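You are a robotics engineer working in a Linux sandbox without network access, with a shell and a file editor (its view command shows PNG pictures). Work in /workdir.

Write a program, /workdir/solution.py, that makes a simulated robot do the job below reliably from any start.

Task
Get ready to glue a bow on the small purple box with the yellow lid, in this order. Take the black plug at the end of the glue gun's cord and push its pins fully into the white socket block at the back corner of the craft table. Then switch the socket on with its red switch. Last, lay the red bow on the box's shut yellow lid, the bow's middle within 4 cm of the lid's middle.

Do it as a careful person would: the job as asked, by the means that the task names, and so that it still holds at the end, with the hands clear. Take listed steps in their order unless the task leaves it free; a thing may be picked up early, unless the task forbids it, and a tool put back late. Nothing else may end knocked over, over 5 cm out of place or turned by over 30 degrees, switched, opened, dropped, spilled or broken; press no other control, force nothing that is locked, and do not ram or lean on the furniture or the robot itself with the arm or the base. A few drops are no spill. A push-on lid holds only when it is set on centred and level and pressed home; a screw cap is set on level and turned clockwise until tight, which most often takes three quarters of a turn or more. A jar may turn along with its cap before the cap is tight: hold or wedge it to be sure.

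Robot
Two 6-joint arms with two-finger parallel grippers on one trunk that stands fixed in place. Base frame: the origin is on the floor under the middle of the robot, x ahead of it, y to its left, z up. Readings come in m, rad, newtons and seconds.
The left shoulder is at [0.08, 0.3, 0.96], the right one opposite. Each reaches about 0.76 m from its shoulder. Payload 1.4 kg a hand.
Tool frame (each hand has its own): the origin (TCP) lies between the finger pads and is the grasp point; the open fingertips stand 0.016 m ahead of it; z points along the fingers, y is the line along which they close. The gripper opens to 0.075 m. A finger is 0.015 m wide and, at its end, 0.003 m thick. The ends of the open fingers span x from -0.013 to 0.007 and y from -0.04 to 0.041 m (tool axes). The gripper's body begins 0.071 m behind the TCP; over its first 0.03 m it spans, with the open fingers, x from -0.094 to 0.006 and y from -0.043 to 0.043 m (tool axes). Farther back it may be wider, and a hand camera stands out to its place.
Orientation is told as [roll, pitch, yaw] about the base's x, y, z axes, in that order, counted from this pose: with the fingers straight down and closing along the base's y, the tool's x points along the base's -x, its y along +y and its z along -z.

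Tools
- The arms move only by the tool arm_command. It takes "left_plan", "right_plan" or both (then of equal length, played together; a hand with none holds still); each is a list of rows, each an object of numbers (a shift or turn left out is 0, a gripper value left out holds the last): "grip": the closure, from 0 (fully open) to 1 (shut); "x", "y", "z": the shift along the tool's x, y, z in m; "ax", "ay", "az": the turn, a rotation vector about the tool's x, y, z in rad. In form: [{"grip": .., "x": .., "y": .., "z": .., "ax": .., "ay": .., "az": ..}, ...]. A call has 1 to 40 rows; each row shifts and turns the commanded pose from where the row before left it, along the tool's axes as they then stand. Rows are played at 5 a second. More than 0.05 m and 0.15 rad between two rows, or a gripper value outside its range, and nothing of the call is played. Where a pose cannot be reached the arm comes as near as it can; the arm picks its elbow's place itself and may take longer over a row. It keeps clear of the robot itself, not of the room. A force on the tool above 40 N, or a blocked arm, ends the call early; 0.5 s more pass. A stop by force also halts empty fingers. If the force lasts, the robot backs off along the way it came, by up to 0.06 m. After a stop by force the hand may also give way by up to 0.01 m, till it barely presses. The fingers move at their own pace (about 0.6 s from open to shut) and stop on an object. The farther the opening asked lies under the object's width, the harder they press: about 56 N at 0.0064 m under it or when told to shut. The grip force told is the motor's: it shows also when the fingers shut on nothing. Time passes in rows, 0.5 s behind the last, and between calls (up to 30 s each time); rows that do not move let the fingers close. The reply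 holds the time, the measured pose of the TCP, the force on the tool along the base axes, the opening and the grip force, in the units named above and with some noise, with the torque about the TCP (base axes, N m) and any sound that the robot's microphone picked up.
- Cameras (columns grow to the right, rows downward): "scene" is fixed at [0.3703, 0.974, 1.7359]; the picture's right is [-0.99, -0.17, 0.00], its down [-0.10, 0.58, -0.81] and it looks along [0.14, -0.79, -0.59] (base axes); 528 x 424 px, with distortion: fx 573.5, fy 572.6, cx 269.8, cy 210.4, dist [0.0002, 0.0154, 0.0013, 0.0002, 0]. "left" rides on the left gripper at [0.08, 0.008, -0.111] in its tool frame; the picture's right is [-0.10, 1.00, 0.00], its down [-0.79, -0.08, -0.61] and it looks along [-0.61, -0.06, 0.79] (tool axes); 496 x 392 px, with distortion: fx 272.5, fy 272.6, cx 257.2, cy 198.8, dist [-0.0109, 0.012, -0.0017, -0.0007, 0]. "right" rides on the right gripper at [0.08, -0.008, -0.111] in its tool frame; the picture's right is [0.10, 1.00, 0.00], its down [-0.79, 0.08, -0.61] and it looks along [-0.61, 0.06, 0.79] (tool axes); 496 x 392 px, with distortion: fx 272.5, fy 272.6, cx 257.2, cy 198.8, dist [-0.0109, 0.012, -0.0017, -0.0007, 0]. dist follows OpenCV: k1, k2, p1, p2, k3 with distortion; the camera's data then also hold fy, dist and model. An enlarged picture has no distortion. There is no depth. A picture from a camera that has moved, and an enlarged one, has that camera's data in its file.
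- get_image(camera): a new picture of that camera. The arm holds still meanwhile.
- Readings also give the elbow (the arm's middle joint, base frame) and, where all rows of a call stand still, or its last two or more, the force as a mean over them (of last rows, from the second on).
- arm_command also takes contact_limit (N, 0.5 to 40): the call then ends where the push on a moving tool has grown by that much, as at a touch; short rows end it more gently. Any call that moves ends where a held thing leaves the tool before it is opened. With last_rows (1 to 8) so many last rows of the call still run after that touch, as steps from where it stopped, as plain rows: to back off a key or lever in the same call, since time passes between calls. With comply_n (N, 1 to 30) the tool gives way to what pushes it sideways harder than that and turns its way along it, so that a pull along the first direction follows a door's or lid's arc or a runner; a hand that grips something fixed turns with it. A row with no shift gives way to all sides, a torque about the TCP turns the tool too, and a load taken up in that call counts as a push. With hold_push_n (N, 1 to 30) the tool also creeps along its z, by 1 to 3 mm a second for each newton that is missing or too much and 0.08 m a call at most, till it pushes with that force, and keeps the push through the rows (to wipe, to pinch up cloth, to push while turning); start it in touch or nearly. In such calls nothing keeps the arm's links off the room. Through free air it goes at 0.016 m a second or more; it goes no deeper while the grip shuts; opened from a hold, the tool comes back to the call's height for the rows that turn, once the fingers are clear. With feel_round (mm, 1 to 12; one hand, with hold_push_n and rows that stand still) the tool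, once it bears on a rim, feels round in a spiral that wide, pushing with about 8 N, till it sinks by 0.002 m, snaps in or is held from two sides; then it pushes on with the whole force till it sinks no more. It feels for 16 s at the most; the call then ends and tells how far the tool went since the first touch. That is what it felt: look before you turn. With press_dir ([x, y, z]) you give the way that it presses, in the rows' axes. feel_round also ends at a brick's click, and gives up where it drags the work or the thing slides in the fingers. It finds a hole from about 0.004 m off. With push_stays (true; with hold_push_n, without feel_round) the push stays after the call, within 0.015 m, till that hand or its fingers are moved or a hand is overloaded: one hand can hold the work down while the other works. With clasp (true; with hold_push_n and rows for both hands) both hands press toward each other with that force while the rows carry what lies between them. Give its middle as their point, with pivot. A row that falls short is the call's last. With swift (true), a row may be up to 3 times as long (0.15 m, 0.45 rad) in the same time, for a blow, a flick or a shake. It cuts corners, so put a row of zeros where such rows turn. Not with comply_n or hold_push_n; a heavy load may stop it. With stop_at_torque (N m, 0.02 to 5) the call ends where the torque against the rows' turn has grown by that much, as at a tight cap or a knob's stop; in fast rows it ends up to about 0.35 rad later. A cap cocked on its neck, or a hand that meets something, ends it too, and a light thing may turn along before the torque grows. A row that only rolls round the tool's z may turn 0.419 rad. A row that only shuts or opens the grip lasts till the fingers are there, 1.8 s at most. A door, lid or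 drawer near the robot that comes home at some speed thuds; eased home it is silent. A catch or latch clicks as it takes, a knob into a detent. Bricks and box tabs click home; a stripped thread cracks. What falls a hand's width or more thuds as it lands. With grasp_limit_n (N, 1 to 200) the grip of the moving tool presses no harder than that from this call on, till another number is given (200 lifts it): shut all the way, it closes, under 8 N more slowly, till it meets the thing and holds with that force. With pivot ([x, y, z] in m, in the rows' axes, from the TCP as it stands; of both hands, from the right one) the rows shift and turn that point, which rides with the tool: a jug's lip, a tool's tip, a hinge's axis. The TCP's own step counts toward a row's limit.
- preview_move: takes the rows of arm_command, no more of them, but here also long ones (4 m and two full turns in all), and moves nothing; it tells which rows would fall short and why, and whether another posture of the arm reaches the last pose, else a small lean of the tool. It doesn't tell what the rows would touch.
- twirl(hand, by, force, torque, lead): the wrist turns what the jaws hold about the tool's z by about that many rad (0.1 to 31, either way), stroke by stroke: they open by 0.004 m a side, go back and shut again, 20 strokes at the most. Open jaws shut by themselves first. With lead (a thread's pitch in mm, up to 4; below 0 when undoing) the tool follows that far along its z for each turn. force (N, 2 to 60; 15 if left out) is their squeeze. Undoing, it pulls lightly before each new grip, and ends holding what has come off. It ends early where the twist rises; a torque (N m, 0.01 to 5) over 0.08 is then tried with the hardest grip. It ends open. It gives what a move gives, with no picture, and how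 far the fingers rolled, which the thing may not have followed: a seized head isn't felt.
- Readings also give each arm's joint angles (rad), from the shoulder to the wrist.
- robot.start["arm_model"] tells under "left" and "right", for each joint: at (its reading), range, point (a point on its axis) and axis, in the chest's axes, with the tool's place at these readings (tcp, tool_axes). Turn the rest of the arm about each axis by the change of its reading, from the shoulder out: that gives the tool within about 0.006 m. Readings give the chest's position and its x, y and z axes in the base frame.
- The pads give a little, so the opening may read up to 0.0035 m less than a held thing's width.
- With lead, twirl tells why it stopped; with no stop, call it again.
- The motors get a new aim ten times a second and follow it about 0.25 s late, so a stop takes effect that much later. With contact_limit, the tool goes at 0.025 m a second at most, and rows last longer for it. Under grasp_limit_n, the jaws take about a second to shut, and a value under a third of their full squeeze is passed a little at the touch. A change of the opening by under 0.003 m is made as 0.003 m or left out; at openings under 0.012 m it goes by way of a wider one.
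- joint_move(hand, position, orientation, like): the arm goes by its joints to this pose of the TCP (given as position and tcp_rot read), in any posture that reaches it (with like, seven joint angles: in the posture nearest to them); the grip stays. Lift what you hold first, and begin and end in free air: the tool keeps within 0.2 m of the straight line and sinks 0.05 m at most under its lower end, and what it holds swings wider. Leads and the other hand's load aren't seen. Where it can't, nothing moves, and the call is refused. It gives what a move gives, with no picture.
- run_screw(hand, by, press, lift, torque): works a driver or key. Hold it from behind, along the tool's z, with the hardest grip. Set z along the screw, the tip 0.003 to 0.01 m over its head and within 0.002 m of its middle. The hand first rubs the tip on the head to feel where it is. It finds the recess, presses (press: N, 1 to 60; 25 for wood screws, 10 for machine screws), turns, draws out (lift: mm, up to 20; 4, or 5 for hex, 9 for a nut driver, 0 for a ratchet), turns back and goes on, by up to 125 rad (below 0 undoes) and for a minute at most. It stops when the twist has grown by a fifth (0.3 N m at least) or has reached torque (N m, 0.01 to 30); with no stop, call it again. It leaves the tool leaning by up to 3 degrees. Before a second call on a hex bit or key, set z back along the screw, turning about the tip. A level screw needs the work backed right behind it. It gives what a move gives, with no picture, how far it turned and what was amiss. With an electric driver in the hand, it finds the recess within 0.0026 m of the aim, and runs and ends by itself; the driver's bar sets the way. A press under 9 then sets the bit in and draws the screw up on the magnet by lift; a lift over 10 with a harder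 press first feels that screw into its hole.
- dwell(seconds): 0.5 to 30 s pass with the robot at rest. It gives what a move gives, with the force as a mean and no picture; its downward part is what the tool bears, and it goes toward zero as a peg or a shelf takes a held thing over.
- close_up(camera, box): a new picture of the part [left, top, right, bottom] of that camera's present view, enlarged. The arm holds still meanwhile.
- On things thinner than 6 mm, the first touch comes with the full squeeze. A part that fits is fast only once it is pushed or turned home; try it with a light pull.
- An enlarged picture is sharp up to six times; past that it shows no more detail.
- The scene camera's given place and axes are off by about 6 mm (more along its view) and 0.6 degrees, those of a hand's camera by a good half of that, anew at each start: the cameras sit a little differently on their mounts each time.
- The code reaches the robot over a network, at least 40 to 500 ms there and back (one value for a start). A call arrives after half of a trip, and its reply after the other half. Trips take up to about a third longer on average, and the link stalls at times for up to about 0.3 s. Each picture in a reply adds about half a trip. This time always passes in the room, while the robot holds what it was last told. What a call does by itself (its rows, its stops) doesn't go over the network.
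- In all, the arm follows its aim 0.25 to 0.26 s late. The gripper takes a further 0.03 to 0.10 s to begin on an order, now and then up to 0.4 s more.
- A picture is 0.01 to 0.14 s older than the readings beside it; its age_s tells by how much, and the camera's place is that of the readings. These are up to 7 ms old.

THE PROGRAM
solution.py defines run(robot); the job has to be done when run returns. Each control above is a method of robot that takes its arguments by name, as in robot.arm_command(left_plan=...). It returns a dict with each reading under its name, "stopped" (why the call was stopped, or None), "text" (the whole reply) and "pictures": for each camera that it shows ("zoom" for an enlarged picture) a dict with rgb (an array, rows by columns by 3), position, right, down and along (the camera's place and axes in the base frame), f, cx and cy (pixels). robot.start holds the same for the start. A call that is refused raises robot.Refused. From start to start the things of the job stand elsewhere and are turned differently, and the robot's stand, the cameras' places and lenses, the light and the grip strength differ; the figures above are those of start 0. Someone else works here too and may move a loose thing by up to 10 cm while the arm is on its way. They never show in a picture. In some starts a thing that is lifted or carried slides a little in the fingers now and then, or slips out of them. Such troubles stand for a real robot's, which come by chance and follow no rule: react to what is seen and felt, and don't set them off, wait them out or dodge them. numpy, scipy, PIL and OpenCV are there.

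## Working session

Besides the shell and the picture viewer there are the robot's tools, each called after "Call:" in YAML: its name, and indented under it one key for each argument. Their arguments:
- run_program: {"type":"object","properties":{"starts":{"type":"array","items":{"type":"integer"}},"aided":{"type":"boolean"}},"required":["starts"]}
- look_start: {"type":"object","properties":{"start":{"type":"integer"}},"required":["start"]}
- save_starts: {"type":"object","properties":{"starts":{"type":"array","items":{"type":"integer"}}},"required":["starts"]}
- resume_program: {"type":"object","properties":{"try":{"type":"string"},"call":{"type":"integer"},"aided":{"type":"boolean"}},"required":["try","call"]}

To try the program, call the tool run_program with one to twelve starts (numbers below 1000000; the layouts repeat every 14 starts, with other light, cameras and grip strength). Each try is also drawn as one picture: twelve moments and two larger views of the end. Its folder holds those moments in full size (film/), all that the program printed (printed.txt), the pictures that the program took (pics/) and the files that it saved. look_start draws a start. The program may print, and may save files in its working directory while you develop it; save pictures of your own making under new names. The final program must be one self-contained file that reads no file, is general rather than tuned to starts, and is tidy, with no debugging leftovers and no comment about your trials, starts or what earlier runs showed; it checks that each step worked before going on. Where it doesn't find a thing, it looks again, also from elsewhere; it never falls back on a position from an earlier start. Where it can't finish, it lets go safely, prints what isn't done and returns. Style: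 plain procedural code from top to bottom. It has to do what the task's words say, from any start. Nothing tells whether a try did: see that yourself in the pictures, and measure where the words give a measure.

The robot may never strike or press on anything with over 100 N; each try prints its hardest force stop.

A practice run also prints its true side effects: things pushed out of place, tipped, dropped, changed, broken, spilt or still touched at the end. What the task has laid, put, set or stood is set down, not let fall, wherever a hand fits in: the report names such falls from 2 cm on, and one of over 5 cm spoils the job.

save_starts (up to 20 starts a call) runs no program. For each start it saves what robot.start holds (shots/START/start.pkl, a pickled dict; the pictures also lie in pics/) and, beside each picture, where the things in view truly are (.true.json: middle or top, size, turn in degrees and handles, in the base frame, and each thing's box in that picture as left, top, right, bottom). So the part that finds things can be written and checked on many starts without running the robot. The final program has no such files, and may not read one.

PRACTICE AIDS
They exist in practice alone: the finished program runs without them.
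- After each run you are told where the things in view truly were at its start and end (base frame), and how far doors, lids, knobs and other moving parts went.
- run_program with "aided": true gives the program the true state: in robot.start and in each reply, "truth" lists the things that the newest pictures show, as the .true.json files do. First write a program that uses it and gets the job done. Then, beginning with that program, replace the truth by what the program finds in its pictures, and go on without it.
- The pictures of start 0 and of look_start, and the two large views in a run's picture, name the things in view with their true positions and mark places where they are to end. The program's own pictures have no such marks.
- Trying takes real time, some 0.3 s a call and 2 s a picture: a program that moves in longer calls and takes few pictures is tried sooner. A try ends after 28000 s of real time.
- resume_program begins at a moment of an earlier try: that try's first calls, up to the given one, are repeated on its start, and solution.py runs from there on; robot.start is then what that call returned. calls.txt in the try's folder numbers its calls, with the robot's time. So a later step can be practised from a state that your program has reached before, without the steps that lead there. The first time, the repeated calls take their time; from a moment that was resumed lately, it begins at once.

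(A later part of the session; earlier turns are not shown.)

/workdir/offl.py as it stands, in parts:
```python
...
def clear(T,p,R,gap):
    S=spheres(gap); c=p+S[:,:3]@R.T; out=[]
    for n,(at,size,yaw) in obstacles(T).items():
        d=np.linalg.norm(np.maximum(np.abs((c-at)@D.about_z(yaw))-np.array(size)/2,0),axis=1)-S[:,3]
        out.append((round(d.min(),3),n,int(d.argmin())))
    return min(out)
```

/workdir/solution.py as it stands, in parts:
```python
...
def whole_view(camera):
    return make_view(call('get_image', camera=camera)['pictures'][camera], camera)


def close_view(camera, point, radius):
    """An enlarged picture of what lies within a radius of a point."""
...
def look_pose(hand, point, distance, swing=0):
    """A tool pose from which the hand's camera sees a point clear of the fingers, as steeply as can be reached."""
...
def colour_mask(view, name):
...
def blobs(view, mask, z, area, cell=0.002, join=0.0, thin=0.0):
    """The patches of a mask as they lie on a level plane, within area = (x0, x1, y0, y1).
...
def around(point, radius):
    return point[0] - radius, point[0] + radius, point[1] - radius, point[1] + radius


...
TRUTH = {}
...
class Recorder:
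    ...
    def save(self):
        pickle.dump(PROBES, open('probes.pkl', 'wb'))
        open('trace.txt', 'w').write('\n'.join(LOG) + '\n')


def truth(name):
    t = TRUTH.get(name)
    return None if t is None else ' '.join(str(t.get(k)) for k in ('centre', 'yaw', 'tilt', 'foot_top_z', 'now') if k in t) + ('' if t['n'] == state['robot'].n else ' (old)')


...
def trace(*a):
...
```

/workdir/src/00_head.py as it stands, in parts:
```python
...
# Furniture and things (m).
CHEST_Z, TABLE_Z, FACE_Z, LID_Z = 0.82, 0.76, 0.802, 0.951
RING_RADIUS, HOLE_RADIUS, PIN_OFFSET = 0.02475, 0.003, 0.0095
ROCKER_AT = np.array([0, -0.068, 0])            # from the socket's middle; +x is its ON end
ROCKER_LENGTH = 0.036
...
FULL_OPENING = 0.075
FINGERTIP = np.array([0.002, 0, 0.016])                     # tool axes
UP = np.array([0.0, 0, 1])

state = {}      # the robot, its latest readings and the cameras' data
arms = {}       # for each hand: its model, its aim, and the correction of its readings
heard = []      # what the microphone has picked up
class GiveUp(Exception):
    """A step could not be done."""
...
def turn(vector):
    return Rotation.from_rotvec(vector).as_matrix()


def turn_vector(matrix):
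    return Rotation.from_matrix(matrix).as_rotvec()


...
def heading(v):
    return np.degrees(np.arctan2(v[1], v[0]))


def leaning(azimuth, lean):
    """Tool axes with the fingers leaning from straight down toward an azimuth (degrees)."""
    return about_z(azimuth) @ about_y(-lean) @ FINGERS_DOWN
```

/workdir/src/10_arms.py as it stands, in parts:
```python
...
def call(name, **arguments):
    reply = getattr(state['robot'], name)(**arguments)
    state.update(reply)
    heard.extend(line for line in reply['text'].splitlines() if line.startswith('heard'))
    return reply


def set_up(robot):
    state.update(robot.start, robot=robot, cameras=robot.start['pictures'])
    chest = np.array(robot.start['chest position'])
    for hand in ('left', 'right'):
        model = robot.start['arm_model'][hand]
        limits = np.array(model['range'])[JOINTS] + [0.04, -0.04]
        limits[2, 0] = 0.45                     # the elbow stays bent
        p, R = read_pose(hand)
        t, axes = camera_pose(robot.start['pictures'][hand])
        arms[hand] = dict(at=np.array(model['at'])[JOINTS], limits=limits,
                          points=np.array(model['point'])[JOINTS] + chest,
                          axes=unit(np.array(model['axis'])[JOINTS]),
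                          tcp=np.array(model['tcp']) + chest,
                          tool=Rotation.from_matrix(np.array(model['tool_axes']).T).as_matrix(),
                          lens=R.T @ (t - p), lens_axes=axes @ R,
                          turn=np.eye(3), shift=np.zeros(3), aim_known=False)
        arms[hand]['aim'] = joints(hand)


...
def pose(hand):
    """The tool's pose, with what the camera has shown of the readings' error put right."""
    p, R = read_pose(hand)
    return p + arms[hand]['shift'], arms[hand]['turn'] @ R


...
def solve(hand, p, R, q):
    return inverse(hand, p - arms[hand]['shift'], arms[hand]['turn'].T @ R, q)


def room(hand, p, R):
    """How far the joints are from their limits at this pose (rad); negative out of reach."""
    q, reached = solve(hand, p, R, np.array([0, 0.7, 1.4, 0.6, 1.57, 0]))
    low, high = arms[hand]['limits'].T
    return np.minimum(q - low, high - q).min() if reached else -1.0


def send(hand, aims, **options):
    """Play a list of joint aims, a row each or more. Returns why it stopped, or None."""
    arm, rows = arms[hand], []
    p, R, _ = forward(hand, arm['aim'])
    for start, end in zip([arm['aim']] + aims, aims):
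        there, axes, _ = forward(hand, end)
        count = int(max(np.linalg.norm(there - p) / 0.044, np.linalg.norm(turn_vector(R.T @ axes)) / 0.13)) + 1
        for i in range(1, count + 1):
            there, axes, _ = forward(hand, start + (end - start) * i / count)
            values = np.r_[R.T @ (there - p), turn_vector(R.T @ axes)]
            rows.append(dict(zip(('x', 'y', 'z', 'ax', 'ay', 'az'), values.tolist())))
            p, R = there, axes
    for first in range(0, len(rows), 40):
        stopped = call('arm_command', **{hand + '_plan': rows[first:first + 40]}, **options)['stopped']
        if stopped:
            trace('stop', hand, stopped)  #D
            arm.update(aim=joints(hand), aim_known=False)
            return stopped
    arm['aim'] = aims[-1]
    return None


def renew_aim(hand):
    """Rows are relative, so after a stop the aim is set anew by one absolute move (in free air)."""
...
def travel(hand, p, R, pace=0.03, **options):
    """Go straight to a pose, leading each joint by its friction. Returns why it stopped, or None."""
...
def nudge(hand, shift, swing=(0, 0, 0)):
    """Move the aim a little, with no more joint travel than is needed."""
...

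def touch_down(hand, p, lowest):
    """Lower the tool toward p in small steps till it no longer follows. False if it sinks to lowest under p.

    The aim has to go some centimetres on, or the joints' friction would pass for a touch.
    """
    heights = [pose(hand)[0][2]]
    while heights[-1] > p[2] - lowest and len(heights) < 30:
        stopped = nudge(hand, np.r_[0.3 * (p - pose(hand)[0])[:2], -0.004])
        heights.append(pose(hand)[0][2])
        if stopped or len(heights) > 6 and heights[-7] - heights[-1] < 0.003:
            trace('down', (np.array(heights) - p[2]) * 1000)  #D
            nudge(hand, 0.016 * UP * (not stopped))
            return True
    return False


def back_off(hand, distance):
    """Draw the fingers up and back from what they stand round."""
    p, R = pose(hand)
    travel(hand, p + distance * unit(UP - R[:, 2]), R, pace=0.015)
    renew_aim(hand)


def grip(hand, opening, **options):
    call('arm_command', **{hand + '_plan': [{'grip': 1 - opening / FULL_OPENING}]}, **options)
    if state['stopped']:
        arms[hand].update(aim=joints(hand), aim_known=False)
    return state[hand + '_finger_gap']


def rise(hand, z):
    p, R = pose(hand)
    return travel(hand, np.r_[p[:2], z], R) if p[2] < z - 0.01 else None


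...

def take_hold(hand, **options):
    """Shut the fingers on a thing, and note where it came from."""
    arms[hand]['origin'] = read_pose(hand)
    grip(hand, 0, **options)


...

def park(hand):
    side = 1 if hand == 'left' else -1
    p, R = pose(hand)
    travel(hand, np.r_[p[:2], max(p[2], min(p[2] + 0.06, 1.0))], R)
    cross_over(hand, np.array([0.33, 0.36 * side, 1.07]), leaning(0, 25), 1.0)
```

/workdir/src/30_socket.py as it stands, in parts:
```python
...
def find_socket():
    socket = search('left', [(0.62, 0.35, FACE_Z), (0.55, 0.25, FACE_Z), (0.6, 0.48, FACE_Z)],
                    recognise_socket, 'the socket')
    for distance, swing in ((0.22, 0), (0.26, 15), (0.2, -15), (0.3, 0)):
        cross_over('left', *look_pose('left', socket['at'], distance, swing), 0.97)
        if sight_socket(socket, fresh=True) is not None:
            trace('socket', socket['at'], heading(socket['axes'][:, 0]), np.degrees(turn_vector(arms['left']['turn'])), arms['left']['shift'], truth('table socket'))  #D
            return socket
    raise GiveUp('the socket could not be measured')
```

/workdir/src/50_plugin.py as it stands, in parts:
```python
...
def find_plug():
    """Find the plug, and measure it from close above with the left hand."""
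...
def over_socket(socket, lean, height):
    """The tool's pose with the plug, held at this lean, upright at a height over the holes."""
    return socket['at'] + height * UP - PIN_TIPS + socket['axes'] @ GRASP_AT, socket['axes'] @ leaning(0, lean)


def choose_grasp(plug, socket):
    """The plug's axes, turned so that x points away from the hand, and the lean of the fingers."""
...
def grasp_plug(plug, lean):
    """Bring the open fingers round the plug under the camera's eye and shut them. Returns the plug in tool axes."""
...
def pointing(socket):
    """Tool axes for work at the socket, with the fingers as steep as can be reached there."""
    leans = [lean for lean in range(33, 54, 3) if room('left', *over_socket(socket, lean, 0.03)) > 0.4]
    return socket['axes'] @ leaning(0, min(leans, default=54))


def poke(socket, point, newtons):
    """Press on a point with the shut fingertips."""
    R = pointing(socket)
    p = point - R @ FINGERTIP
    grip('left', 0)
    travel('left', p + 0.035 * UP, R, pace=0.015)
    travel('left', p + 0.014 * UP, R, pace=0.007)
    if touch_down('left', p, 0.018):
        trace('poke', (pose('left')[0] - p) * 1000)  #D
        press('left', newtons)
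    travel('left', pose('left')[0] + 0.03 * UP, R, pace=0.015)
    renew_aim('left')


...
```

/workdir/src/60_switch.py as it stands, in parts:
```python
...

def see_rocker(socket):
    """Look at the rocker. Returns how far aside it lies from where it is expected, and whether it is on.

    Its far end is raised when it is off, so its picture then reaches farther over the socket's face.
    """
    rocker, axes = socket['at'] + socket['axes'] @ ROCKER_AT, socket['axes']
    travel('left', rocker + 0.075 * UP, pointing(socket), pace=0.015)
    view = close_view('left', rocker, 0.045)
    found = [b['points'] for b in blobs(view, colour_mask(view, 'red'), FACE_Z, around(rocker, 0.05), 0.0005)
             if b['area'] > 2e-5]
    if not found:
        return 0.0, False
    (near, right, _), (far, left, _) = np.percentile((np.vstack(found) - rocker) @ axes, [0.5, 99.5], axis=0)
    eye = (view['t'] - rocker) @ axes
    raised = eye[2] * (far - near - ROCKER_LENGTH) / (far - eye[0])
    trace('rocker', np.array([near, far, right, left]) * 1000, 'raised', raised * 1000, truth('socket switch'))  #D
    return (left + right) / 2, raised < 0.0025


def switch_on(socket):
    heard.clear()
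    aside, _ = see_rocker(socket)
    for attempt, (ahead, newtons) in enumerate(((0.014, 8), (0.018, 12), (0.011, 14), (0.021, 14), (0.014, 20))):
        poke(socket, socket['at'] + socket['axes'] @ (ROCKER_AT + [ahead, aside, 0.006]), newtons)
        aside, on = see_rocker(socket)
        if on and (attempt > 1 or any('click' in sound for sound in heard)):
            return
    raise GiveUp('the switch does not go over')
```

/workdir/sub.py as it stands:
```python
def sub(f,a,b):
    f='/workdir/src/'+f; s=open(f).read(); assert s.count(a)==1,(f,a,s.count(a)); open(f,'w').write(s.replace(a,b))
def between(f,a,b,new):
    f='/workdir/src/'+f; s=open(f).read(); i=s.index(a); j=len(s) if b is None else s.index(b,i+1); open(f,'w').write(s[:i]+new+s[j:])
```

```bash
cd /workdir && cat > /tmp/e.py <<'EOF'
from sub import *
sub('00_head.py',"FINGERTIP = np.array([0.002, 0, 0.016])                     # tool axes\n","FINGERTIP = np.array([0.002, 0, 0.016])                     # tool axes\nWRIST, WRIST_RADIUS = np.array([-0.055, 0, -0.24]), 0.085\n")
sub('00_head.py',"CHEST_Z, TABLE_Z, FACE_Z, LID_Z = 0.82, 0.76, 0.802, 0.951\n","CHEST_Z, TABLE_Z, FACE_Z, LID_Z, SHELF_Z = 0.82, 0.76, 0.802, 0.951, 1.26\nSHELF_OVERHANG = 0.04                           # how far the shelf reaches out past the socket\n")
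sub('10_arms.py',"state.update(robot.start, robot=robot, cameras=robot.start['pictures'])","state.update(robot.start, robot=robot, cameras=robot.start['pictures'], shelf_x=0.5)")
between('10_arms.py','def room(','def send(','''def under_shelf(p, R):
    """Whether the wrist would come too near the shelf at this pose."""
    wrist = p + R @ WRIST
    return np.hypot(max(state['shelf_x'] - wrist[0], 0), max(SHELF_Z - wrist[2], 0)) < WRIST_RADIUS


def room(hand, p, R):
    """How far the joints are from their limits at this pose (rad); negative out of reach."""
    q, reached = solve(hand, p, R, np.array([0, 0.7, 1.4, 0.6, 1.57, 0]))
    low, high = arms[hand]['limits'].T
    return np.minimum(q - low, high - q).min() if reached and not under_shelf(p, R) else -1.0


''')
between('10_arms.py','def touch_down(','def back_off(','''def touch_down(hand, p, lowest):
    """Lower the tool toward p in small steps till it meets something. False if it sinks to lowest under p.

    The aim has to go some centimetres on, or the joints' friction would pass for a touch.
    """
    heights, sounds = [pose(hand)[0][2]], len(heard)
    while heights[-1] > p[2] - lowest and len(heights) < 30:
        if nudge(hand, np.r_[0.3 * (p - pose(hand)[0])[:2], -0.004]) or len(heard) > sounds:
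            return True
        heights.append(pose(hand)[0][2])
        if len(heights) > 6 and heights[-7] - heights[-1] < 0.003:
            trace('down', (np.array(heights) - p[2]) * 1000)  #D
            nudge(hand, 0.016 * UP)
            return True
    return False


''')
between('10_arms.py','def rise(','def take_hold(','''def aloft(p, R, z):
    """The place at height z or more over p, drawn back as far as the shelf makes needful."""
    p = np.r_[p[:2], max(p[2], z)]
    while under_shelf(p, R):
        p[0] -= 0.005
    return p


def rise(hand, z):
    p, R = pose(hand)
    return travel(hand, aloft(p, R, z), R) if p[2] < z - 0.01 else None


def cross_over(hand, p, R, z):
    """Go to a pose by way of a height that is clear of the things between."""
    stopped = rise(hand, z) or travel(hand, aloft(p, R, z), R)
    if not stopped:
        renew_aim(hand)
    return stopped or (travel(hand, p, R) if p[2] < z - 0.002 else None)


''')
between('10_arms.py','def park(',None,'''def park(hand):
    rise(hand, min(pose(hand)[0][2] + 0.06, 1.0))
    cross_over(hand, np.array([0.33, 0.36 if hand == 'left' else -0.36, 1.07]), leaning(0, 25), 1.0)


''')
sub('30_socket.py',"""        cross_over('left', *look_pose('left', socket['at'], distance, swing), 0.97)
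""","""        state['shelf_x'] = socket['at'][0] - SHELF_OVERHANG
        cross_over('left', *look_pose('left', socket['at'], distance, swing), 0.97)
""")
sub('50_plugin.py',"""    if touch_down('left', p, 0.018):
""","""    sounds = len(heard)
    if touch_down('left', p, 0.018) and len(heard) == sounds:
""")
between('60_switch.py','def see_rocker(',None,'''def see_rocker(socket):
    """Look at the rocker. Returns where its middle lies, and whether it is on.

    Its far end is raised when it is off, so its picture then reaches farther over the socket's face.
    """
    rocker, axes = socket['at'] + socket['axes'] @ ROCKER_AT, socket['axes']
    travel('left', rocker + 0.075 * UP, pointing(socket), pace=0.015)
    view = close_view('left', rocker, 0.045)
    found = [b['points'] for b in blobs(view, colour_mask(view, 'red'), FACE_Z, around(rocker, 0.05), 0.0005)
             if b['area'] > 2e-5]
    if not found:
        return rocker, False
    (near, right, _), (far, left, _) = np.percentile((np.vstack(found) - rocker) @ axes, [0.5, 99.5], axis=0)
    eye = (view['t'] - rocker) @ axes
    raised = eye[2] * (far - near - ROCKER_LENGTH) / (far - eye[0])
    trace('rocker', np.array([near, far, right, left]) * 1000, 'raised', raised * 1000, truth('socket switch'))  #D
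    ahead = np.clip(near + ROCKER_LENGTH / 2, -0.007, 0.007)
    return rocker + axes @ [ahead, (left + right) / 2, 0], raised < 0.0025


def switch_on(socket):
    heard.clear()
    rocker, _ = see_rocker(socket)
    for attempt, (ahead, newtons) in enumerate(((0.014, 8), (0.018, 12), (0.011, 14), (0.021, 14), (0.014, 20))):
        poke(socket, rocker + socket['axes'] @ [ahead, 0, 0.006], newtons)
        rocker, on = see_rocker(socket)
        if on and (attempt > 1 or any('click' in sound for sound in heard)):
            return
    raise GiveUp('the switch does not go over')


''')
EOF
PYTHONPATH=. python3 /tmp/e.py; python3 build.py
cat >> solution.py <<'EOF'

def run(robot):
    robot = Recorder(robot); globals()['VERBOSE'] = False
    set_up(robot)
    rng = np.random.default_rng(int(abs(robot.start['left_force'][0]) * 1000 + robot.start['pictures']['scene']['f'] * 100))
    try:
        park('right'); park('left')
        socket = find_socket()
        plug = find_plug()
        axes, lean = choose_grasp(plug, socket)
        held = grasp_plug((plug[0], axes), lean)
        p, R = over_socket(socket, lean, 0.06)
        rise('left', 0.92)
        a, A = pose('left'); b = p + socket['axes'] @ [-0.13, -0.05, 0.045]
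        f = rng.uniform(0, 1.6)
        travel('left', a + min(f, 1) * (b - a), turn(min(f, 1) * turn_vector(R @ A.T)) @ A)
        if f > 1: travel('left', b + (f - 1) / 0.6 * (p - b), R)
        grip('left', 0.05)
        print('dropped at', f, pose('left')[0], heading(axes[:, 0]), heard)
        call('dwell', seconds=2)
        rise('left', 1.0); park('left')
        whole_view('scene')
        print(truth('glue gun plug'))
        c = np.array(TRUTH['glue gun plug']['centre'])
        close_view('scene', c, 0.07)
        cross_over('left', *look_pose('left', c, 0.21), 0.97)
        close_view('left', c, 0.07)
    finally:
        robot.save()
EOF
```

```text
1293 lines
```

Call:
run_program:
  starts: [42,43,44,45,46,47,48,49,50,51,52,53]
  aided: true

```text
start 42: the program ran to its end; ended at 60 s after 46 calls; force stops 0; side effects: glue gun plug on the floor; glue gun plug was dropped, not set down; picture: runs/017_start42/film.png
truly, at the start (base frame, m): glue gun plug middle [0.576, 0.032, 0.841], turned -101.0 degrees; table socket middle [0.68, 0.35, 0.791], turned -90.0 degrees; socket switch middle [0.68, 0.282, 0.803], turned to -11.0 degrees (shut -11.0, open 11.0); bow middle [0.523, -0.25, 0.825], turned 162.0 degrees; keepsake box middle [0.516, -0.433, 0.882], turned 171.0 degrees; glue gun cord middle [0.324, 0.332, 0.78]; ink pad middle [0.415, -0.2, 0.827], turned -93.0 degrees; hot glue stick middle [0.54, 0.47, 0.867], slid to 0.0 (shut 0.0, open 0.049); rubber stamp middle [0.42, -0.1, 0.851], turned -82.0 degrees; keepsake box drawer middle [0.519, -0.415, 0.842], slid to 0.0 (shut 0.0, open 0.095); keepsake box lid middle [0.517, -0.429, 0.948], turned to -0.0 degrees (shut 0.0, open 110.0); glue gun middle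 [0.54, 0.554, 0.815], turned 90.0 degrees; glue gun trigger middle [0.54, 0.547, 0.807], turned to -0.0 degrees (shut 0.0, open 24.0); top craft chest drawer middle [0.502, -0.18, 0.697], slid to 0.0 (shut 0.0, open 0.353); stick-on gem middle [0.545, -0.13, 0.825], turned -90.0 degrees; backing card middle [0.545, -0.107, 0.82], turned -90.0 degrees
truly, at the end (base frame, m): glue gun plug middle [0.386, 0.234, 0.016], turned -66.0 degrees; table socket middle [0.68, 0.35, 0.791], turned -90.0 degrees; socket switch middle [0.68, 0.282, 0.803], turned to -11.0 degrees (shut -11.0, open 11.0); bow middle [0.523, -0.25, 0.825], turned 162.0 degrees; keepsake box middle [0.516, -0.433, 0.882], turned 171.0 degrees; keepsake box lid middle [0.517, -0.429, 0.948], turned to -0.0 degrees (shut 0.0, open 110.0); keepsake box drawer middle [0.519, -0.415, 0.842], slid to 0.0 (shut 0.0, open 0.095); ink pad middle [0.415, -0.2, 0.827], turned -93.0 degrees; rubber stamp middle [0.42, -0.1, 0.851], turned -82.0 degrees; glue gun cord middle [0.34, 0.254, 0.474]; stick-on gem middle [0.545, -0.085, 0.825], turned -90.0 degrees; stick-on gem middle [0.545, -0.13, 0.825], turned -90.0 degrees; bead jar middle [0.72, 0.12, 0.866], turned -90.0 degrees; bead jar lid middle [0.72, 0.12, 0.909], turned -90.0 degrees; backing card middle [0.545, -0.107, 0.82], turned -90.0 degrees
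truly, parts that move: socket switch turns from -11 (shut) to 11 (open) degrees: -11 at the start, -11 to -11 on the way, -11 at the end; hot glue stick slides from 0 (shut) to 49 (open) mm: 0 at the start, 0 to 0 on the way, 0 at the end; keepsake box drawer slides from 0 (shut) to 95 (open) mm: 0 at the start, 0 to 0 on the way, 0 at the end; keepsake box lid turns from 0 (shut) to 110 (open) degrees: -0 at the start, -0 to -0 on the way, -0 at the end; glue gun trigger turns from 0 (shut) to 24 (open) degrees: -0 at the start, -0 to -0 on the way, -0 at the end; top craft chest drawer slides from 0 (shut) to 353 (open) mm: 0 at the start, 0 to 0 on the way, 0 at the end; small spray bottle trigger turns from 0 (shut) to 20 (open) degrees: -0 at the start, -0 to -0 on the way, -0 at the end; dial turns from 0 (shut) to 355 (open) degrees: 0 at the start, 0 to 0 on the way, 0 at the end
dropped at 0.8393533592441087 [0.5552 0.2632 0.9387] -13.318741647196354 ['heard: thud']
[0.386, 0.234, 0.016] -66.0 45 [-0.013, 0.045]

start 43: the program ran to its end; ended at 64 s after 47 calls; force stops 0; side effects: none; picture: runs/017_start43/film.png
truly, at the start (base frame, m): glue gun plug middle [0.454, 0.136, 0.841], turned -95.0 degrees; table socket middle [0.68, 0.35, 0.791], turned -90.0 degrees; socket switch middle [0.68, 0.282, 0.803], turned to -11.0 degrees (shut -11.0, open 11.0); bow middle [0.556, -0.231, 0.825], turned -18.0 degrees; keepsake box middle [0.54, -0.414, 0.882], turned -71.0 degrees; ink pad middle [0.415, -0.2, 0.827], turned -93.0 degrees; glue gun cord middle [0.274, 0.381, 0.774]; hot glue stick middle [0.54, 0.47, 0.867], slid to 0.0 (shut 0.0, open 0.049); rubber stamp middle [0.42, -0.1, 0.851], turned -82.0 degrees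; keepsake box drawer middle [0.523, -0.42, 0.842], slid to 0.0 (shut 0.0, open 0.095); keepsake box lid middle [0.536, -0.415, 0.948], turned to -0.0 degrees (shut 0.0, open 110.0); glue gun middle [0.54, 0.554, 0.815], turned 90.0 degrees; glue gun trigger middle [0.54, 0.547, 0.807], turned to -0.0 degrees (shut 0.0, open 24.0); top craft chest drawer middle [0.502, -0.18, 0.697], slid to 0.0 (shut 0.0, open 0.353); stick-on gem middle [0.545, -0.13, 0.825], turned -90.0 degrees; backing card middle [0.545, -0.107, 0.82], turned -90.0 degrees
truly, at the end (base frame, m): glue gun plug middle [0.638, 0.316, 0.817], turned -57.0 degrees; table socket middle [0.68, 0.35, 0.791], turned -90.0 degrees; socket switch middle [0.68, 0.282, 0.803], turned to -11.0 degrees (shut -11.0, open 11.0); bow middle [0.556, -0.231, 0.825], turned -18.0 degrees; keepsake box middle [0.54, -0.414, 0.882], turned -71.0 degrees; hot glue stick middle [0.54, 0.47, 0.867], slid to 0.0 (shut 0.0, open 0.049); bead jar lid middle [0.72, 0.12, 0.909], turned -90.0 degrees; bead jar middle [0.72, 0.12, 0.866], turned -90.0 degrees; glue gun middle [0.54, 0.554, 0.815], turned 90.0 degrees; keepsake box lid middle [0.536, -0.415, 0.948], turned to -0.0 degrees (shut 0.0, open 110.0); glue gun trigger middle [0.54, 0.547, 0.807], turned to -0.0 degrees (shut 0.0, open 24.0); glue gun cord middle [0.351, 0.417, 0.765]; keepsake box drawer middle [0.523, -0.42, 0.842], slid to 0.0 (shut 0.0, open 0.095); bow middle [0.716, 0.58, 0.765], turned -81.0 degrees; ink pad middle [0.415, -0.2, 0.827], turned -93.0 degrees; small spray bottle trigger middle [0.72, 0.031, 1.0], turned to -0.0 degrees (shut 0.0, open 20.0)
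truly, parts that move: socket switch turns from -11 (shut) to 11 (open) degrees: -11 at the start, -11 to -11 on the way, -11 at the end; hot glue stick slides from 0 (shut) to 49 (open) mm: 0 at the start, 0 to 0 on the way, 0 at the end; keepsake box drawer slides from 0 (shut) to 95 (open) mm: 0 at the start, 0 to 0 on the way, 0 at the end; keepsake box lid turns from 0 (shut) to 110 (open) degrees: -0 at the start, -0 to -0 on the way, -0 at the end; glue gun trigger turns from 0 (shut) to 24 (open) degrees: -0 at the start, -0 to -0 on the way, -0 at the end; top craft chest drawer slides from 0 (shut) to 353 (open) mm: 0 at the start, 0 to 0 on the way, 0 at the end; small spray bottle trigger turns from 0 (shut) to 20 (open) degrees: -0 at the start, -0 to -0 on the way, -0 at the end
dropped at 1.4801551217459588 [0.6532 0.3422 0.9025] -6.157822866703864 []
[0.638, 0.316, 0.817] -57.0 49 [0.788, 0.846]

start 44: the program ran to its end; ended at 54 s after 40 calls; force stops 0; side effects: none; picture: runs/017_start44/film.png
truly, at the start (base frame, m): glue gun plug middle [0.391, 0.03, 0.841], turned -28.0 degrees; table socket middle [0.63, 0.35, 0.791], turned -90.0 degrees; socket switch middle [0.63, 0.282, 0.803], turned to -11.0 degrees (shut -11.0, open 11.0); bow middle [0.501, -0.23, 0.825], turned -4.0 degrees; keepsake box middle [0.444, -0.415, 0.882], turned 17.0 degrees; ink pad middle [0.365, -0.2, 0.827], turned -93.0 degrees; rubber stamp middle [0.37, -0.1, 0.851], turned -82.0 degrees; stick-on gem middle [0.495, -0.13, 0.825], turned -90.0 degrees; backing card middle [0.495, -0.107, 0.82], turned -90.0 degrees; stick-on gem middle [0.495, -0.085, 0.825], turned -90.0 degrees; hot glue stick middle [0.49, 0.47, 0.867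], slid to 0.0 (shut 0.0, open 0.049); top craft chest drawer middle [0.452, -0.18, 0.697], slid to 0.0 (shut 0.0, open 0.353); keepsake box lid middle [0.445, -0.419, 0.948], turned to -0.0 degrees (shut 0.0, open 110.0); glue gun cord middle [0.216, 0.315, 0.776]; glue gun middle [0.49, 0.554, 0.815], turned 90.0 degrees; sponge middle [0.62, -0.12, 0.836]
truly, at the end (base frame, m): glue gun plug middle [0.442, 0.082, 0.836], turned -24.0 degrees; table socket middle [0.63, 0.35, 0.791], turned -90.0 degrees; socket switch middle [0.63, 0.282, 0.803], turned to -11.0 degrees (shut -11.0, open 11.0); bow middle [0.501, -0.23, 0.825], turned -4.0 degrees; keepsake box middle [0.444, -0.415, 0.882], turned 17.0 degrees; keepsake box lid middle [0.445, -0.419, 0.948], turned to -0.0 degrees (shut 0.0, open 110.0); rubber stamp middle [0.37, -0.1, 0.851], turned -82.0 degrees; stick-on gem middle [0.495, -0.085, 0.825], turned -90.0 degrees; backing card middle [0.495, -0.107, 0.82], turned -90.0 degrees; bead jar lid middle [0.67, 0.12, 0.909], turned -90.0 degrees; bead jar middle [0.67, 0.12, 0.866], turned -90.0 degrees; stick-on gem middle [0.495, -0.13, 0.825], turned -90.0 degrees; small spray bottle middle [0.67, 0.0, 0.932], turned -90.0 degrees; small spray bottle trigger middle [0.67, 0.031, 1.0], turned to -0.0 degrees (shut 0.0, open 20.0); ink pad middle [0.365, -0.2, 0.827], turned -93.0 degrees; sponge middle [0.62, -0.12, 0.836]
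truly, parts that move: socket switch turns from -11 (shut) to 11 (open) degrees: -11 at the start, -11 to -11 on the way, -11 at the end; hot glue stick slides from 0 (shut) to 49 (open) mm: 0 at the start, 0 to 0 on the way, 0 at the end; top craft chest drawer slides from 0 (shut) to 353 (open) mm: 0 at the start, 0 to 0 on the way, 0 at the end; keepsake box lid turns from 0 (shut) to 110 (open) degrees: -0 at the start, -0 to -0 on the way, -0 at the end; glue gun trigger turns from 0 (shut) to 24 (open) degrees: -0 at the start, -0 to -0 on the way, -0 at the end; small spray bottle trigger turns from 0 (shut) to 20 (open) degrees: -0 at the start, -0 to -0 on the way, -0 at the end
dropped at 0.08993209837730465 [0.3969 0.049  0.9237] -118.14423099248076 []
[0.442, 0.082, 0.836] -24.0 45 [0.807, 0.865]

start 45: the program ran to its end; ended at 64 s after 47 calls; force stops 0; side effects: glue gun plug was dropped, not set down; picture: runs/017_start45/film.png
truly, at the start (base frame, m): glue gun plug middle [0.435, 0.149, 0.841], turned -28.0 degrees; table socket middle [0.63, 0.35, 0.791], turned -90.0 degrees; socket switch middle [0.63, 0.282, 0.803], turned to -11.0 degrees (shut -11.0, open 11.0); bow middle [0.426, -0.208, 0.825], turned 95.0 degrees; keepsake box middle [0.38, -0.451, 0.882], turned 125.0 degrees; ink pad middle [0.365, -0.2, 0.827], turned -93.0 degrees; keepsake box drawer middle [0.395, -0.441, 0.842], slid to 0.0 (shut 0.0, open 0.095); stick-on gem middle [0.495, -0.13, 0.825], turned -90.0 degrees; dial middle [0.67, -0.23, 0.868], turned to 0.0 degrees (shut 0.0, open 355.0); kitchen timer middle [0.67, -0.23, 0.837], turned -90.0 degrees; hot glue stick middle [0.49, 0.47, 0.867], slid to 0.0 (shut 0.0, open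 0.049); keepsake box lid middle [0.383, -0.449, 0.948], turned to -0.0 degrees (shut 0.0, open 110.0); backing card middle [0.495, -0.107, 0.82], turned -90.0 degrees; glue gun cord middle [0.227, 0.362, 0.778]; sponge middle [0.62, -0.12, 0.836]; stick-on gem middle [0.495, -0.085, 0.825], turned -90.0 degrees
truly, at the end (base frame, m): glue gun plug middle [0.533, 0.294, 0.781], turned -24.0 degrees; table socket middle [0.63, 0.35, 0.791], turned -90.0 degrees; socket switch middle [0.63, 0.282, 0.803], turned to -11.0 degrees (shut -11.0, open 11.0); bow middle [0.426, -0.208, 0.825], turned 95.0 degrees; keepsake box middle [0.361, -0.464, 0.882], turned 137.0 degrees; keepsake box lid middle [0.363, -0.461, 0.948], turned to -0.0 degrees (shut 0.0, open 110.0); hot glue stick middle [0.49, 0.47, 0.867], slid to 0.0 (shut 0.0, open 0.049); glue gun middle [0.49, 0.554, 0.815], turned 90.0 degrees; bead jar middle [0.67, 0.12, 0.866], turned -90.0 degrees; bead jar lid middle [0.67, 0.12, 0.909], turned -90.0 degrees; glue gun trigger middle [0.49, 0.547, 0.807], turned to -0.0 degrees (shut 0.0, open 24.0); glue gun cord middle [0.264, 0.405, 0.765]; ink pad middle [0.365, -0.2, 0.827], turned -93.0 degrees; small spray bottle trigger middle [0.67, 0.031, 1.0], turned to -0.0 degrees (shut 0.0, open 20.0); rubber stamp middle [0.37, -0.1, 0.851], turned -82.0 degrees; bow middle [0.666, 0.58, 0.765], turned -81.0 degrees
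truly, parts that move: socket switch turns from -11 (shut) to 11 (open) degrees: -11 at the start, -11 to -11 on the way, -11 at the end; keepsake box drawer slides from 0 (shut) to 95 (open) mm: 0 at the start, 0 to 0 on the way, 0 at the end; dial turns from 0 (shut) to 355 (open) degrees: 0 at the start, 0 to 0 on the way, 0 at the end; hot glue stick slides from 0 (shut) to 49 (open) mm: 0 at the start, 0 to 0 on the way, 0 at the end; keepsake box lid turns from 0 (shut) to 110 (open) degrees: -0 at the start, -0 to 15.9 on the way, -0 at the end; glue gun trigger turns from 0 (shut) to 24 (open) degrees: -0 at the start, -0 to -0 on the way, -0 at the end; small spray bottle trigger turns from 0 (shut) to 20 (open) degrees: -0 at the start, -0 to -0 on the way, -0 at the end
dropped at 1.0252922240623175 [0.5016 0.2994 0.9411] 59.4208383048841 ['heard: thud', 'heard: thud']
[0.533, 0.294, 0.781] -24.0 1 [0.76, 0.803]

start 46: the program ran to its end; ended at 68 s after 55 calls; force stops 0; side effects: none; picture: runs/017_start46/film.png
truly, at the start (base frame, m): glue gun plug middle [0.479, 0.118, 0.841], turned 74.0 degrees; table socket middle [0.68, 0.4, 0.791], turned -90.0 degrees; socket switch middle [0.68, 0.332, 0.803], turned to -11.0 degrees (shut -11.0, open 11.0); bow middle [0.621, -0.223, 0.825], turned -55.0 degrees; keepsake box middle [0.499, -0.423, 0.882], turned -98.0 degrees; glue gun cord middle [0.35, 0.386, 0.778]; ink pad middle [0.415, -0.15, 0.827], turned -93.0 degrees; keepsake box drawer middle [0.481, -0.42, 0.842], slid to 0.0 (shut 0.0, open 0.095); keepsake box lid middle [0.495, -0.422, 0.948], turned to -0.0 degrees (shut 0.0, open 110.0); hot glue stick middle [0.54, 0.52, 0.867], slid to 0.0 (shut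 0.0, open 0.049); rubber stamp middle [0.42, -0.05, 0.851], turned -82.0 degrees; glue gun middle [0.54, 0.604, 0.815], turned 90.0 degrees; top craft chest drawer middle [0.502, -0.13, 0.697], slid to 0.0 (shut 0.0, open 0.353); bead jar middle [0.72, 0.17, 0.866], turned -90.0 degrees; bead jar lid middle [0.72, 0.17, 0.909], turned -90.0 degrees; backing card middle [0.545, -0.057, 0.82], turned -90.0 degrees
truly, at the end (base frame, m): glue gun plug middle [0.584, 0.35, 0.776], turned 71.0 degrees; table socket middle [0.68, 0.4, 0.791], turned -90.0 degrees; socket switch middle [0.68, 0.332, 0.803], turned to -11.0 degrees (shut -11.0, open 11.0); bow middle [0.621, -0.223, 0.825], turned -55.0 degrees; keepsake box middle [0.499, -0.423, 0.882], turned -98.0 degrees; hot glue stick middle [0.54, 0.52, 0.867], slid to 0.0 (shut 0.0, open 0.049); glue gun cord middle [0.403, 0.459, 0.772]; keepsake box lid middle [0.495, -0.422, 0.948], turned to -0.0 degrees (shut 0.0, open 110.0); bead jar middle [0.72, 0.17, 0.866], turned -90.0 degrees; bead jar lid middle [0.72, 0.17, 0.909], turned -90.0 degrees; keepsake box drawer middle [0.481, -0.42, 0.842], slid to 0.0 (shut 0.0, open 0.095); ink pad middle [0.415, -0.15, 0.827], turned -93.0 degrees; small spray bottle trigger middle [0.72, 0.081, 1.0], turned to -0.0 degrees (shut 0.0, open 20.0); small spray bottle middle [0.72, 0.05, 0.932], turned -90.0 degrees; stick-on gem middle [0.545, -0.035, 0.825], turned -90.0 degrees; rubber stamp middle [0.42, -0.05, 0.851], turned -82.0 degrees
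truly, parts that move: socket switch turns from -11 (shut) to 11 (open) degrees: -11 at the start, -11 to -11 on the way, -11 at the end; keepsake box drawer slides from 0 (shut) to 95 (open) mm: 0 at the start, 0 to 0 on the way, 0 at the end; keepsake box lid turns from 0 (shut) to 110 (open) degrees: -0 at the start, -0 to -0 on the way, -0 at the end; hot glue stick slides from 0 (shut) to 49 (open) mm: 0 at the start, 0 to 0 on the way, 0 at the end; top craft chest drawer slides from 0 (shut) to 353 (open) mm: 0 at the start, 0 to 0 on the way, 0 at the end; small spray bottle trigger turns from 0 (shut) to 20 (open) degrees: -0 at the start, -0 to -0 on the way, -0 at the end
dropped at 1.4523034868016902 [0.6499 0.3832 0.9042] -15.223964899584859 []
[0.584, 0.35, 0.776] 71.0 45 [0.746, 0.806]

start 47: the program ran to its end; ended at 66 s after 51 calls; force stops 0; side effects: none; picture: runs/017_start47/film.png
truly, at the start (base frame, m): glue gun plug middle [0.445, 0.138, 0.841], turned 163.0 degrees; table socket middle [0.63, 0.35, 0.791], turned -90.0 degrees; socket switch middle [0.63, 0.282, 0.803], turned to -11.0 degrees (shut -11.0, open 11.0); bow middle [0.51, -0.214, 0.825], turned 48.0 degrees; keepsake box middle [0.438, -0.476, 0.882], turned -108.0 degrees; ink pad middle [0.365, -0.2, 0.827], turned -93.0 degrees; stick-on gem middle [0.495, -0.13, 0.825], turned -90.0 degrees; dial middle [0.67, -0.23, 0.868], turned to 0.0 degrees (shut 0.0, open 355.0); glue gun cord middle [0.27, 0.37, 0.769]; kitchen timer middle [0.67, -0.23, 0.837], turned -90.0 degrees; keepsake box drawer middle [0.421, -0.47, 0.842], slid to 0.0 (shut 0.0, open 0.095); hot glue stick middle [0.49, 0.47, 0.867], slid to 0.0 (shut 0.0, open 0.049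); backing card middle [0.495, -0.107, 0.82], turned -90.0 degrees; keepsake box lid middle [0.434, -0.475, 0.948], turned to -0.0 degrees (shut 0.0, open 110.0); top craft chest drawer middle [0.452, -0.18, 0.697], slid to 0.0 (shut 0.0, open 0.353); sponge middle [0.62, -0.12, 0.836]
truly, at the end (base frame, m): glue gun plug middle [0.519, 0.197, 0.839], turned 153.0 degrees; table socket middle [0.63, 0.35, 0.791], turned -90.0 degrees; socket switch middle [0.63, 0.282, 0.803], turned to -11.0 degrees (shut -11.0, open 11.0); bow middle [0.51, -0.214, 0.825], turned 48.0 degrees; keepsake box middle [0.438, -0.476, 0.882], turned -108.0 degrees; keepsake box lid middle [0.434, -0.475, 0.948], turned to -0.0 degrees (shut 0.0, open 110.0); bead jar lid middle [0.67, 0.12, 0.909], turned -90.0 degrees; bead jar middle [0.67, 0.12, 0.866], turned -90.0 degrees; small spray bottle trigger middle [0.67, 0.031, 1.0], turned to -0.0 degrees (shut 0.0, open 20.0); keepsake box drawer middle [0.421, -0.47, 0.842], slid to 0.0 (shut 0.0, open 0.095); hot glue stick middle [0.49, 0.47, 0.867], slid to 0.0 (shut 0.0, open 0.049); small spray bottle middle [0.67, 0.0, 0.932], turned -90.0 degrees; ink pad middle [0.365, -0.2, 0.827], turned -93.0 degrees; stick-on gem middle [0.495, -0.085, 0.825], turned -90.0 degrees; glue gun cord middle [0.271, 0.381, 0.766]; backing card middle [0.495, -0.107, 0.82], turned -90.0 degrees
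truly, parts that move: socket switch turns from -11 (shut) to 11 (open) degrees: -11 at the start, -11 to -11 on the way, -11 at the end; dial turns from 0 (shut) to 355 (open) degrees: 0 at the start, 0 to 0 on the way, 0 at the end; keepsake box drawer slides from 0 (shut) to 95 (open) mm: 0 at the start, 0 to 0 on the way, 0 at the end; hot glue stick slides from 0 (shut) to 49 (open) mm: 0 at the start, 0 to 0 on the way, 0 at the end; keepsake box lid turns from 0 (shut) to 110 (open) degrees: -0 at the start, -0 to -0 on the way, -0 at the end; top craft chest drawer slides from 0 (shut) to 353 (open) mm: 0 at the start, 0 to 0 on the way, 0 at the end; glue gun trigger turns from 0 (shut) to 24 (open) degrees: -0 at the start, -0 to -0 on the way, -0 at the end; small spray bottle trigger turns from 0 (shut) to 20 (open) degrees: -0 at the start, -0 to -0 on the way, -0 at the end
dropped at 0.4075337557753903 [0.4666 0.2087 0.9309] -108.8073711022272 []
[0.519, 0.197, 0.839] 153.0 59 [0.806, 0.872]

start 48: the program ran to its end; ended at 55 s after 47 calls; force stops 0; side effects: glue gun plug on the floor; glue gun plug was dropped, not set down; picture: runs/017_start48/film.png
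truly, at the start (base frame, m): glue gun plug middle [0.431, 0.054, 0.841], turned -124.0 degrees; table socket middle [0.58, 0.35, 0.791], turned -90.0 degrees; socket switch middle [0.58, 0.282, 0.803], turned to -11.0 degrees (shut -11.0, open 11.0); bow middle [0.397, -0.238, 0.825], turned 121.0 degrees; keepsake box middle [0.412, -0.444, 0.882], turned 170.0 degrees; keepsake box drawer middle [0.415, -0.426, 0.842], slid to 0.0003 (shut 0.0, open 0.095); ink pad middle [0.315, -0.2, 0.827], turned -93.0 degrees; keepsake box lid middle [0.413, -0.44, 0.948], turned to -0.0 degrees (shut 0.0, open 110.0); stick-on gem middle [0.445, -0.13, 0.825], turned -90.0 degrees; backing card middle [0.445, -0.107, 0.82], turned -90.0 degrees; top craft chest drawer middle [0.402, -0.18, 0.697], slid to 0.0 (shut 0.0, open 0.353); rubber stamp middle [0.32, -0.1, 0.851], turned -82.0 degrees; glue gun cord middle [0.217, 0.35, 0.776]; stick-on gem middle [0.445, -0.085, 0.825], turned -90.0 degrees; dial middle [0.62, -0.23, 0.868], turned to 0.0 degrees (shut 0.0, open 355.0); kitchen timer middle [0.62, -0.23, 0.837], turned -90.0 degrees
truly, at the end (base frame, m): glue gun plug middle [0.21, 0.22, 0.02], turned -75.0 degrees; table socket middle [0.58, 0.35, 0.791], turned -90.0 degrees; socket switch middle [0.58, 0.282, 0.803], turned to -11.0 degrees (shut -11.0, open 11.0); bow middle [0.397, -0.238, 0.825], turned 121.0 degrees; keepsake box middle [0.412, -0.444, 0.882], turned 170.0 degrees; keepsake box lid middle [0.413, -0.44, 0.948], turned to -0.0 degrees (shut 0.0, open 110.0); keepsake box drawer middle [0.415, -0.426, 0.842], slid to 0.0003 (shut 0.0, open 0.095); hot glue stick middle [0.44, 0.47, 0.867], slid to 0.0 (shut 0.0, open 0.049); ink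 pad middle [0.315, -0.2, 0.827], turned -93.0 degrees; glue gun middle [0.44, 0.554, 0.815], turned 90.0 degrees; rubber stamp middle [0.32, -0.1, 0.851], turned -82.0 degrees; stick-on gem middle [0.445, -0.13, 0.825], turned -90.0 degrees; backing card middle [0.445, -0.107, 0.82], turned -90.0 degrees; dial middle [0.62, -0.23, 0.868], turned to 0.0 degrees (shut 0.0, open 355.0); mixing dish middle [0.315, 0.68, 0.777], turned -90.0 degrees; alcohol bottle cap middle [0.21, 0.71, 0.863], turned -100.0 degrees
truly, parts that move: socket switch turns from -11 (shut) to 11 (open) degrees: -11 at the start, -11 to -11 on the way, -11 at the end; keepsake box drawer slides from 0 (shut) to 95 (open) mm: 0.3 at the start, 0.3 to 0.3 on the way, 0.3 at the end; keepsake box lid turns from 0 (shut) to 110 (open) degrees: -0 at the start, -0 to -0 on the way, -0 at the end; top craft chest drawer slides from 0 (shut) to 353 (open) mm: 0 at the start, 0 to 0 on the way, 0 at the end; dial turns from 0 (shut) to 355 (open) degrees: 0 at the start, 0 to 0 on the way, 0 at the end; hot glue stick slides from 0 (shut) to 49 (open) mm: 0 at the start, 0 to 0 on the way, 0 at the end
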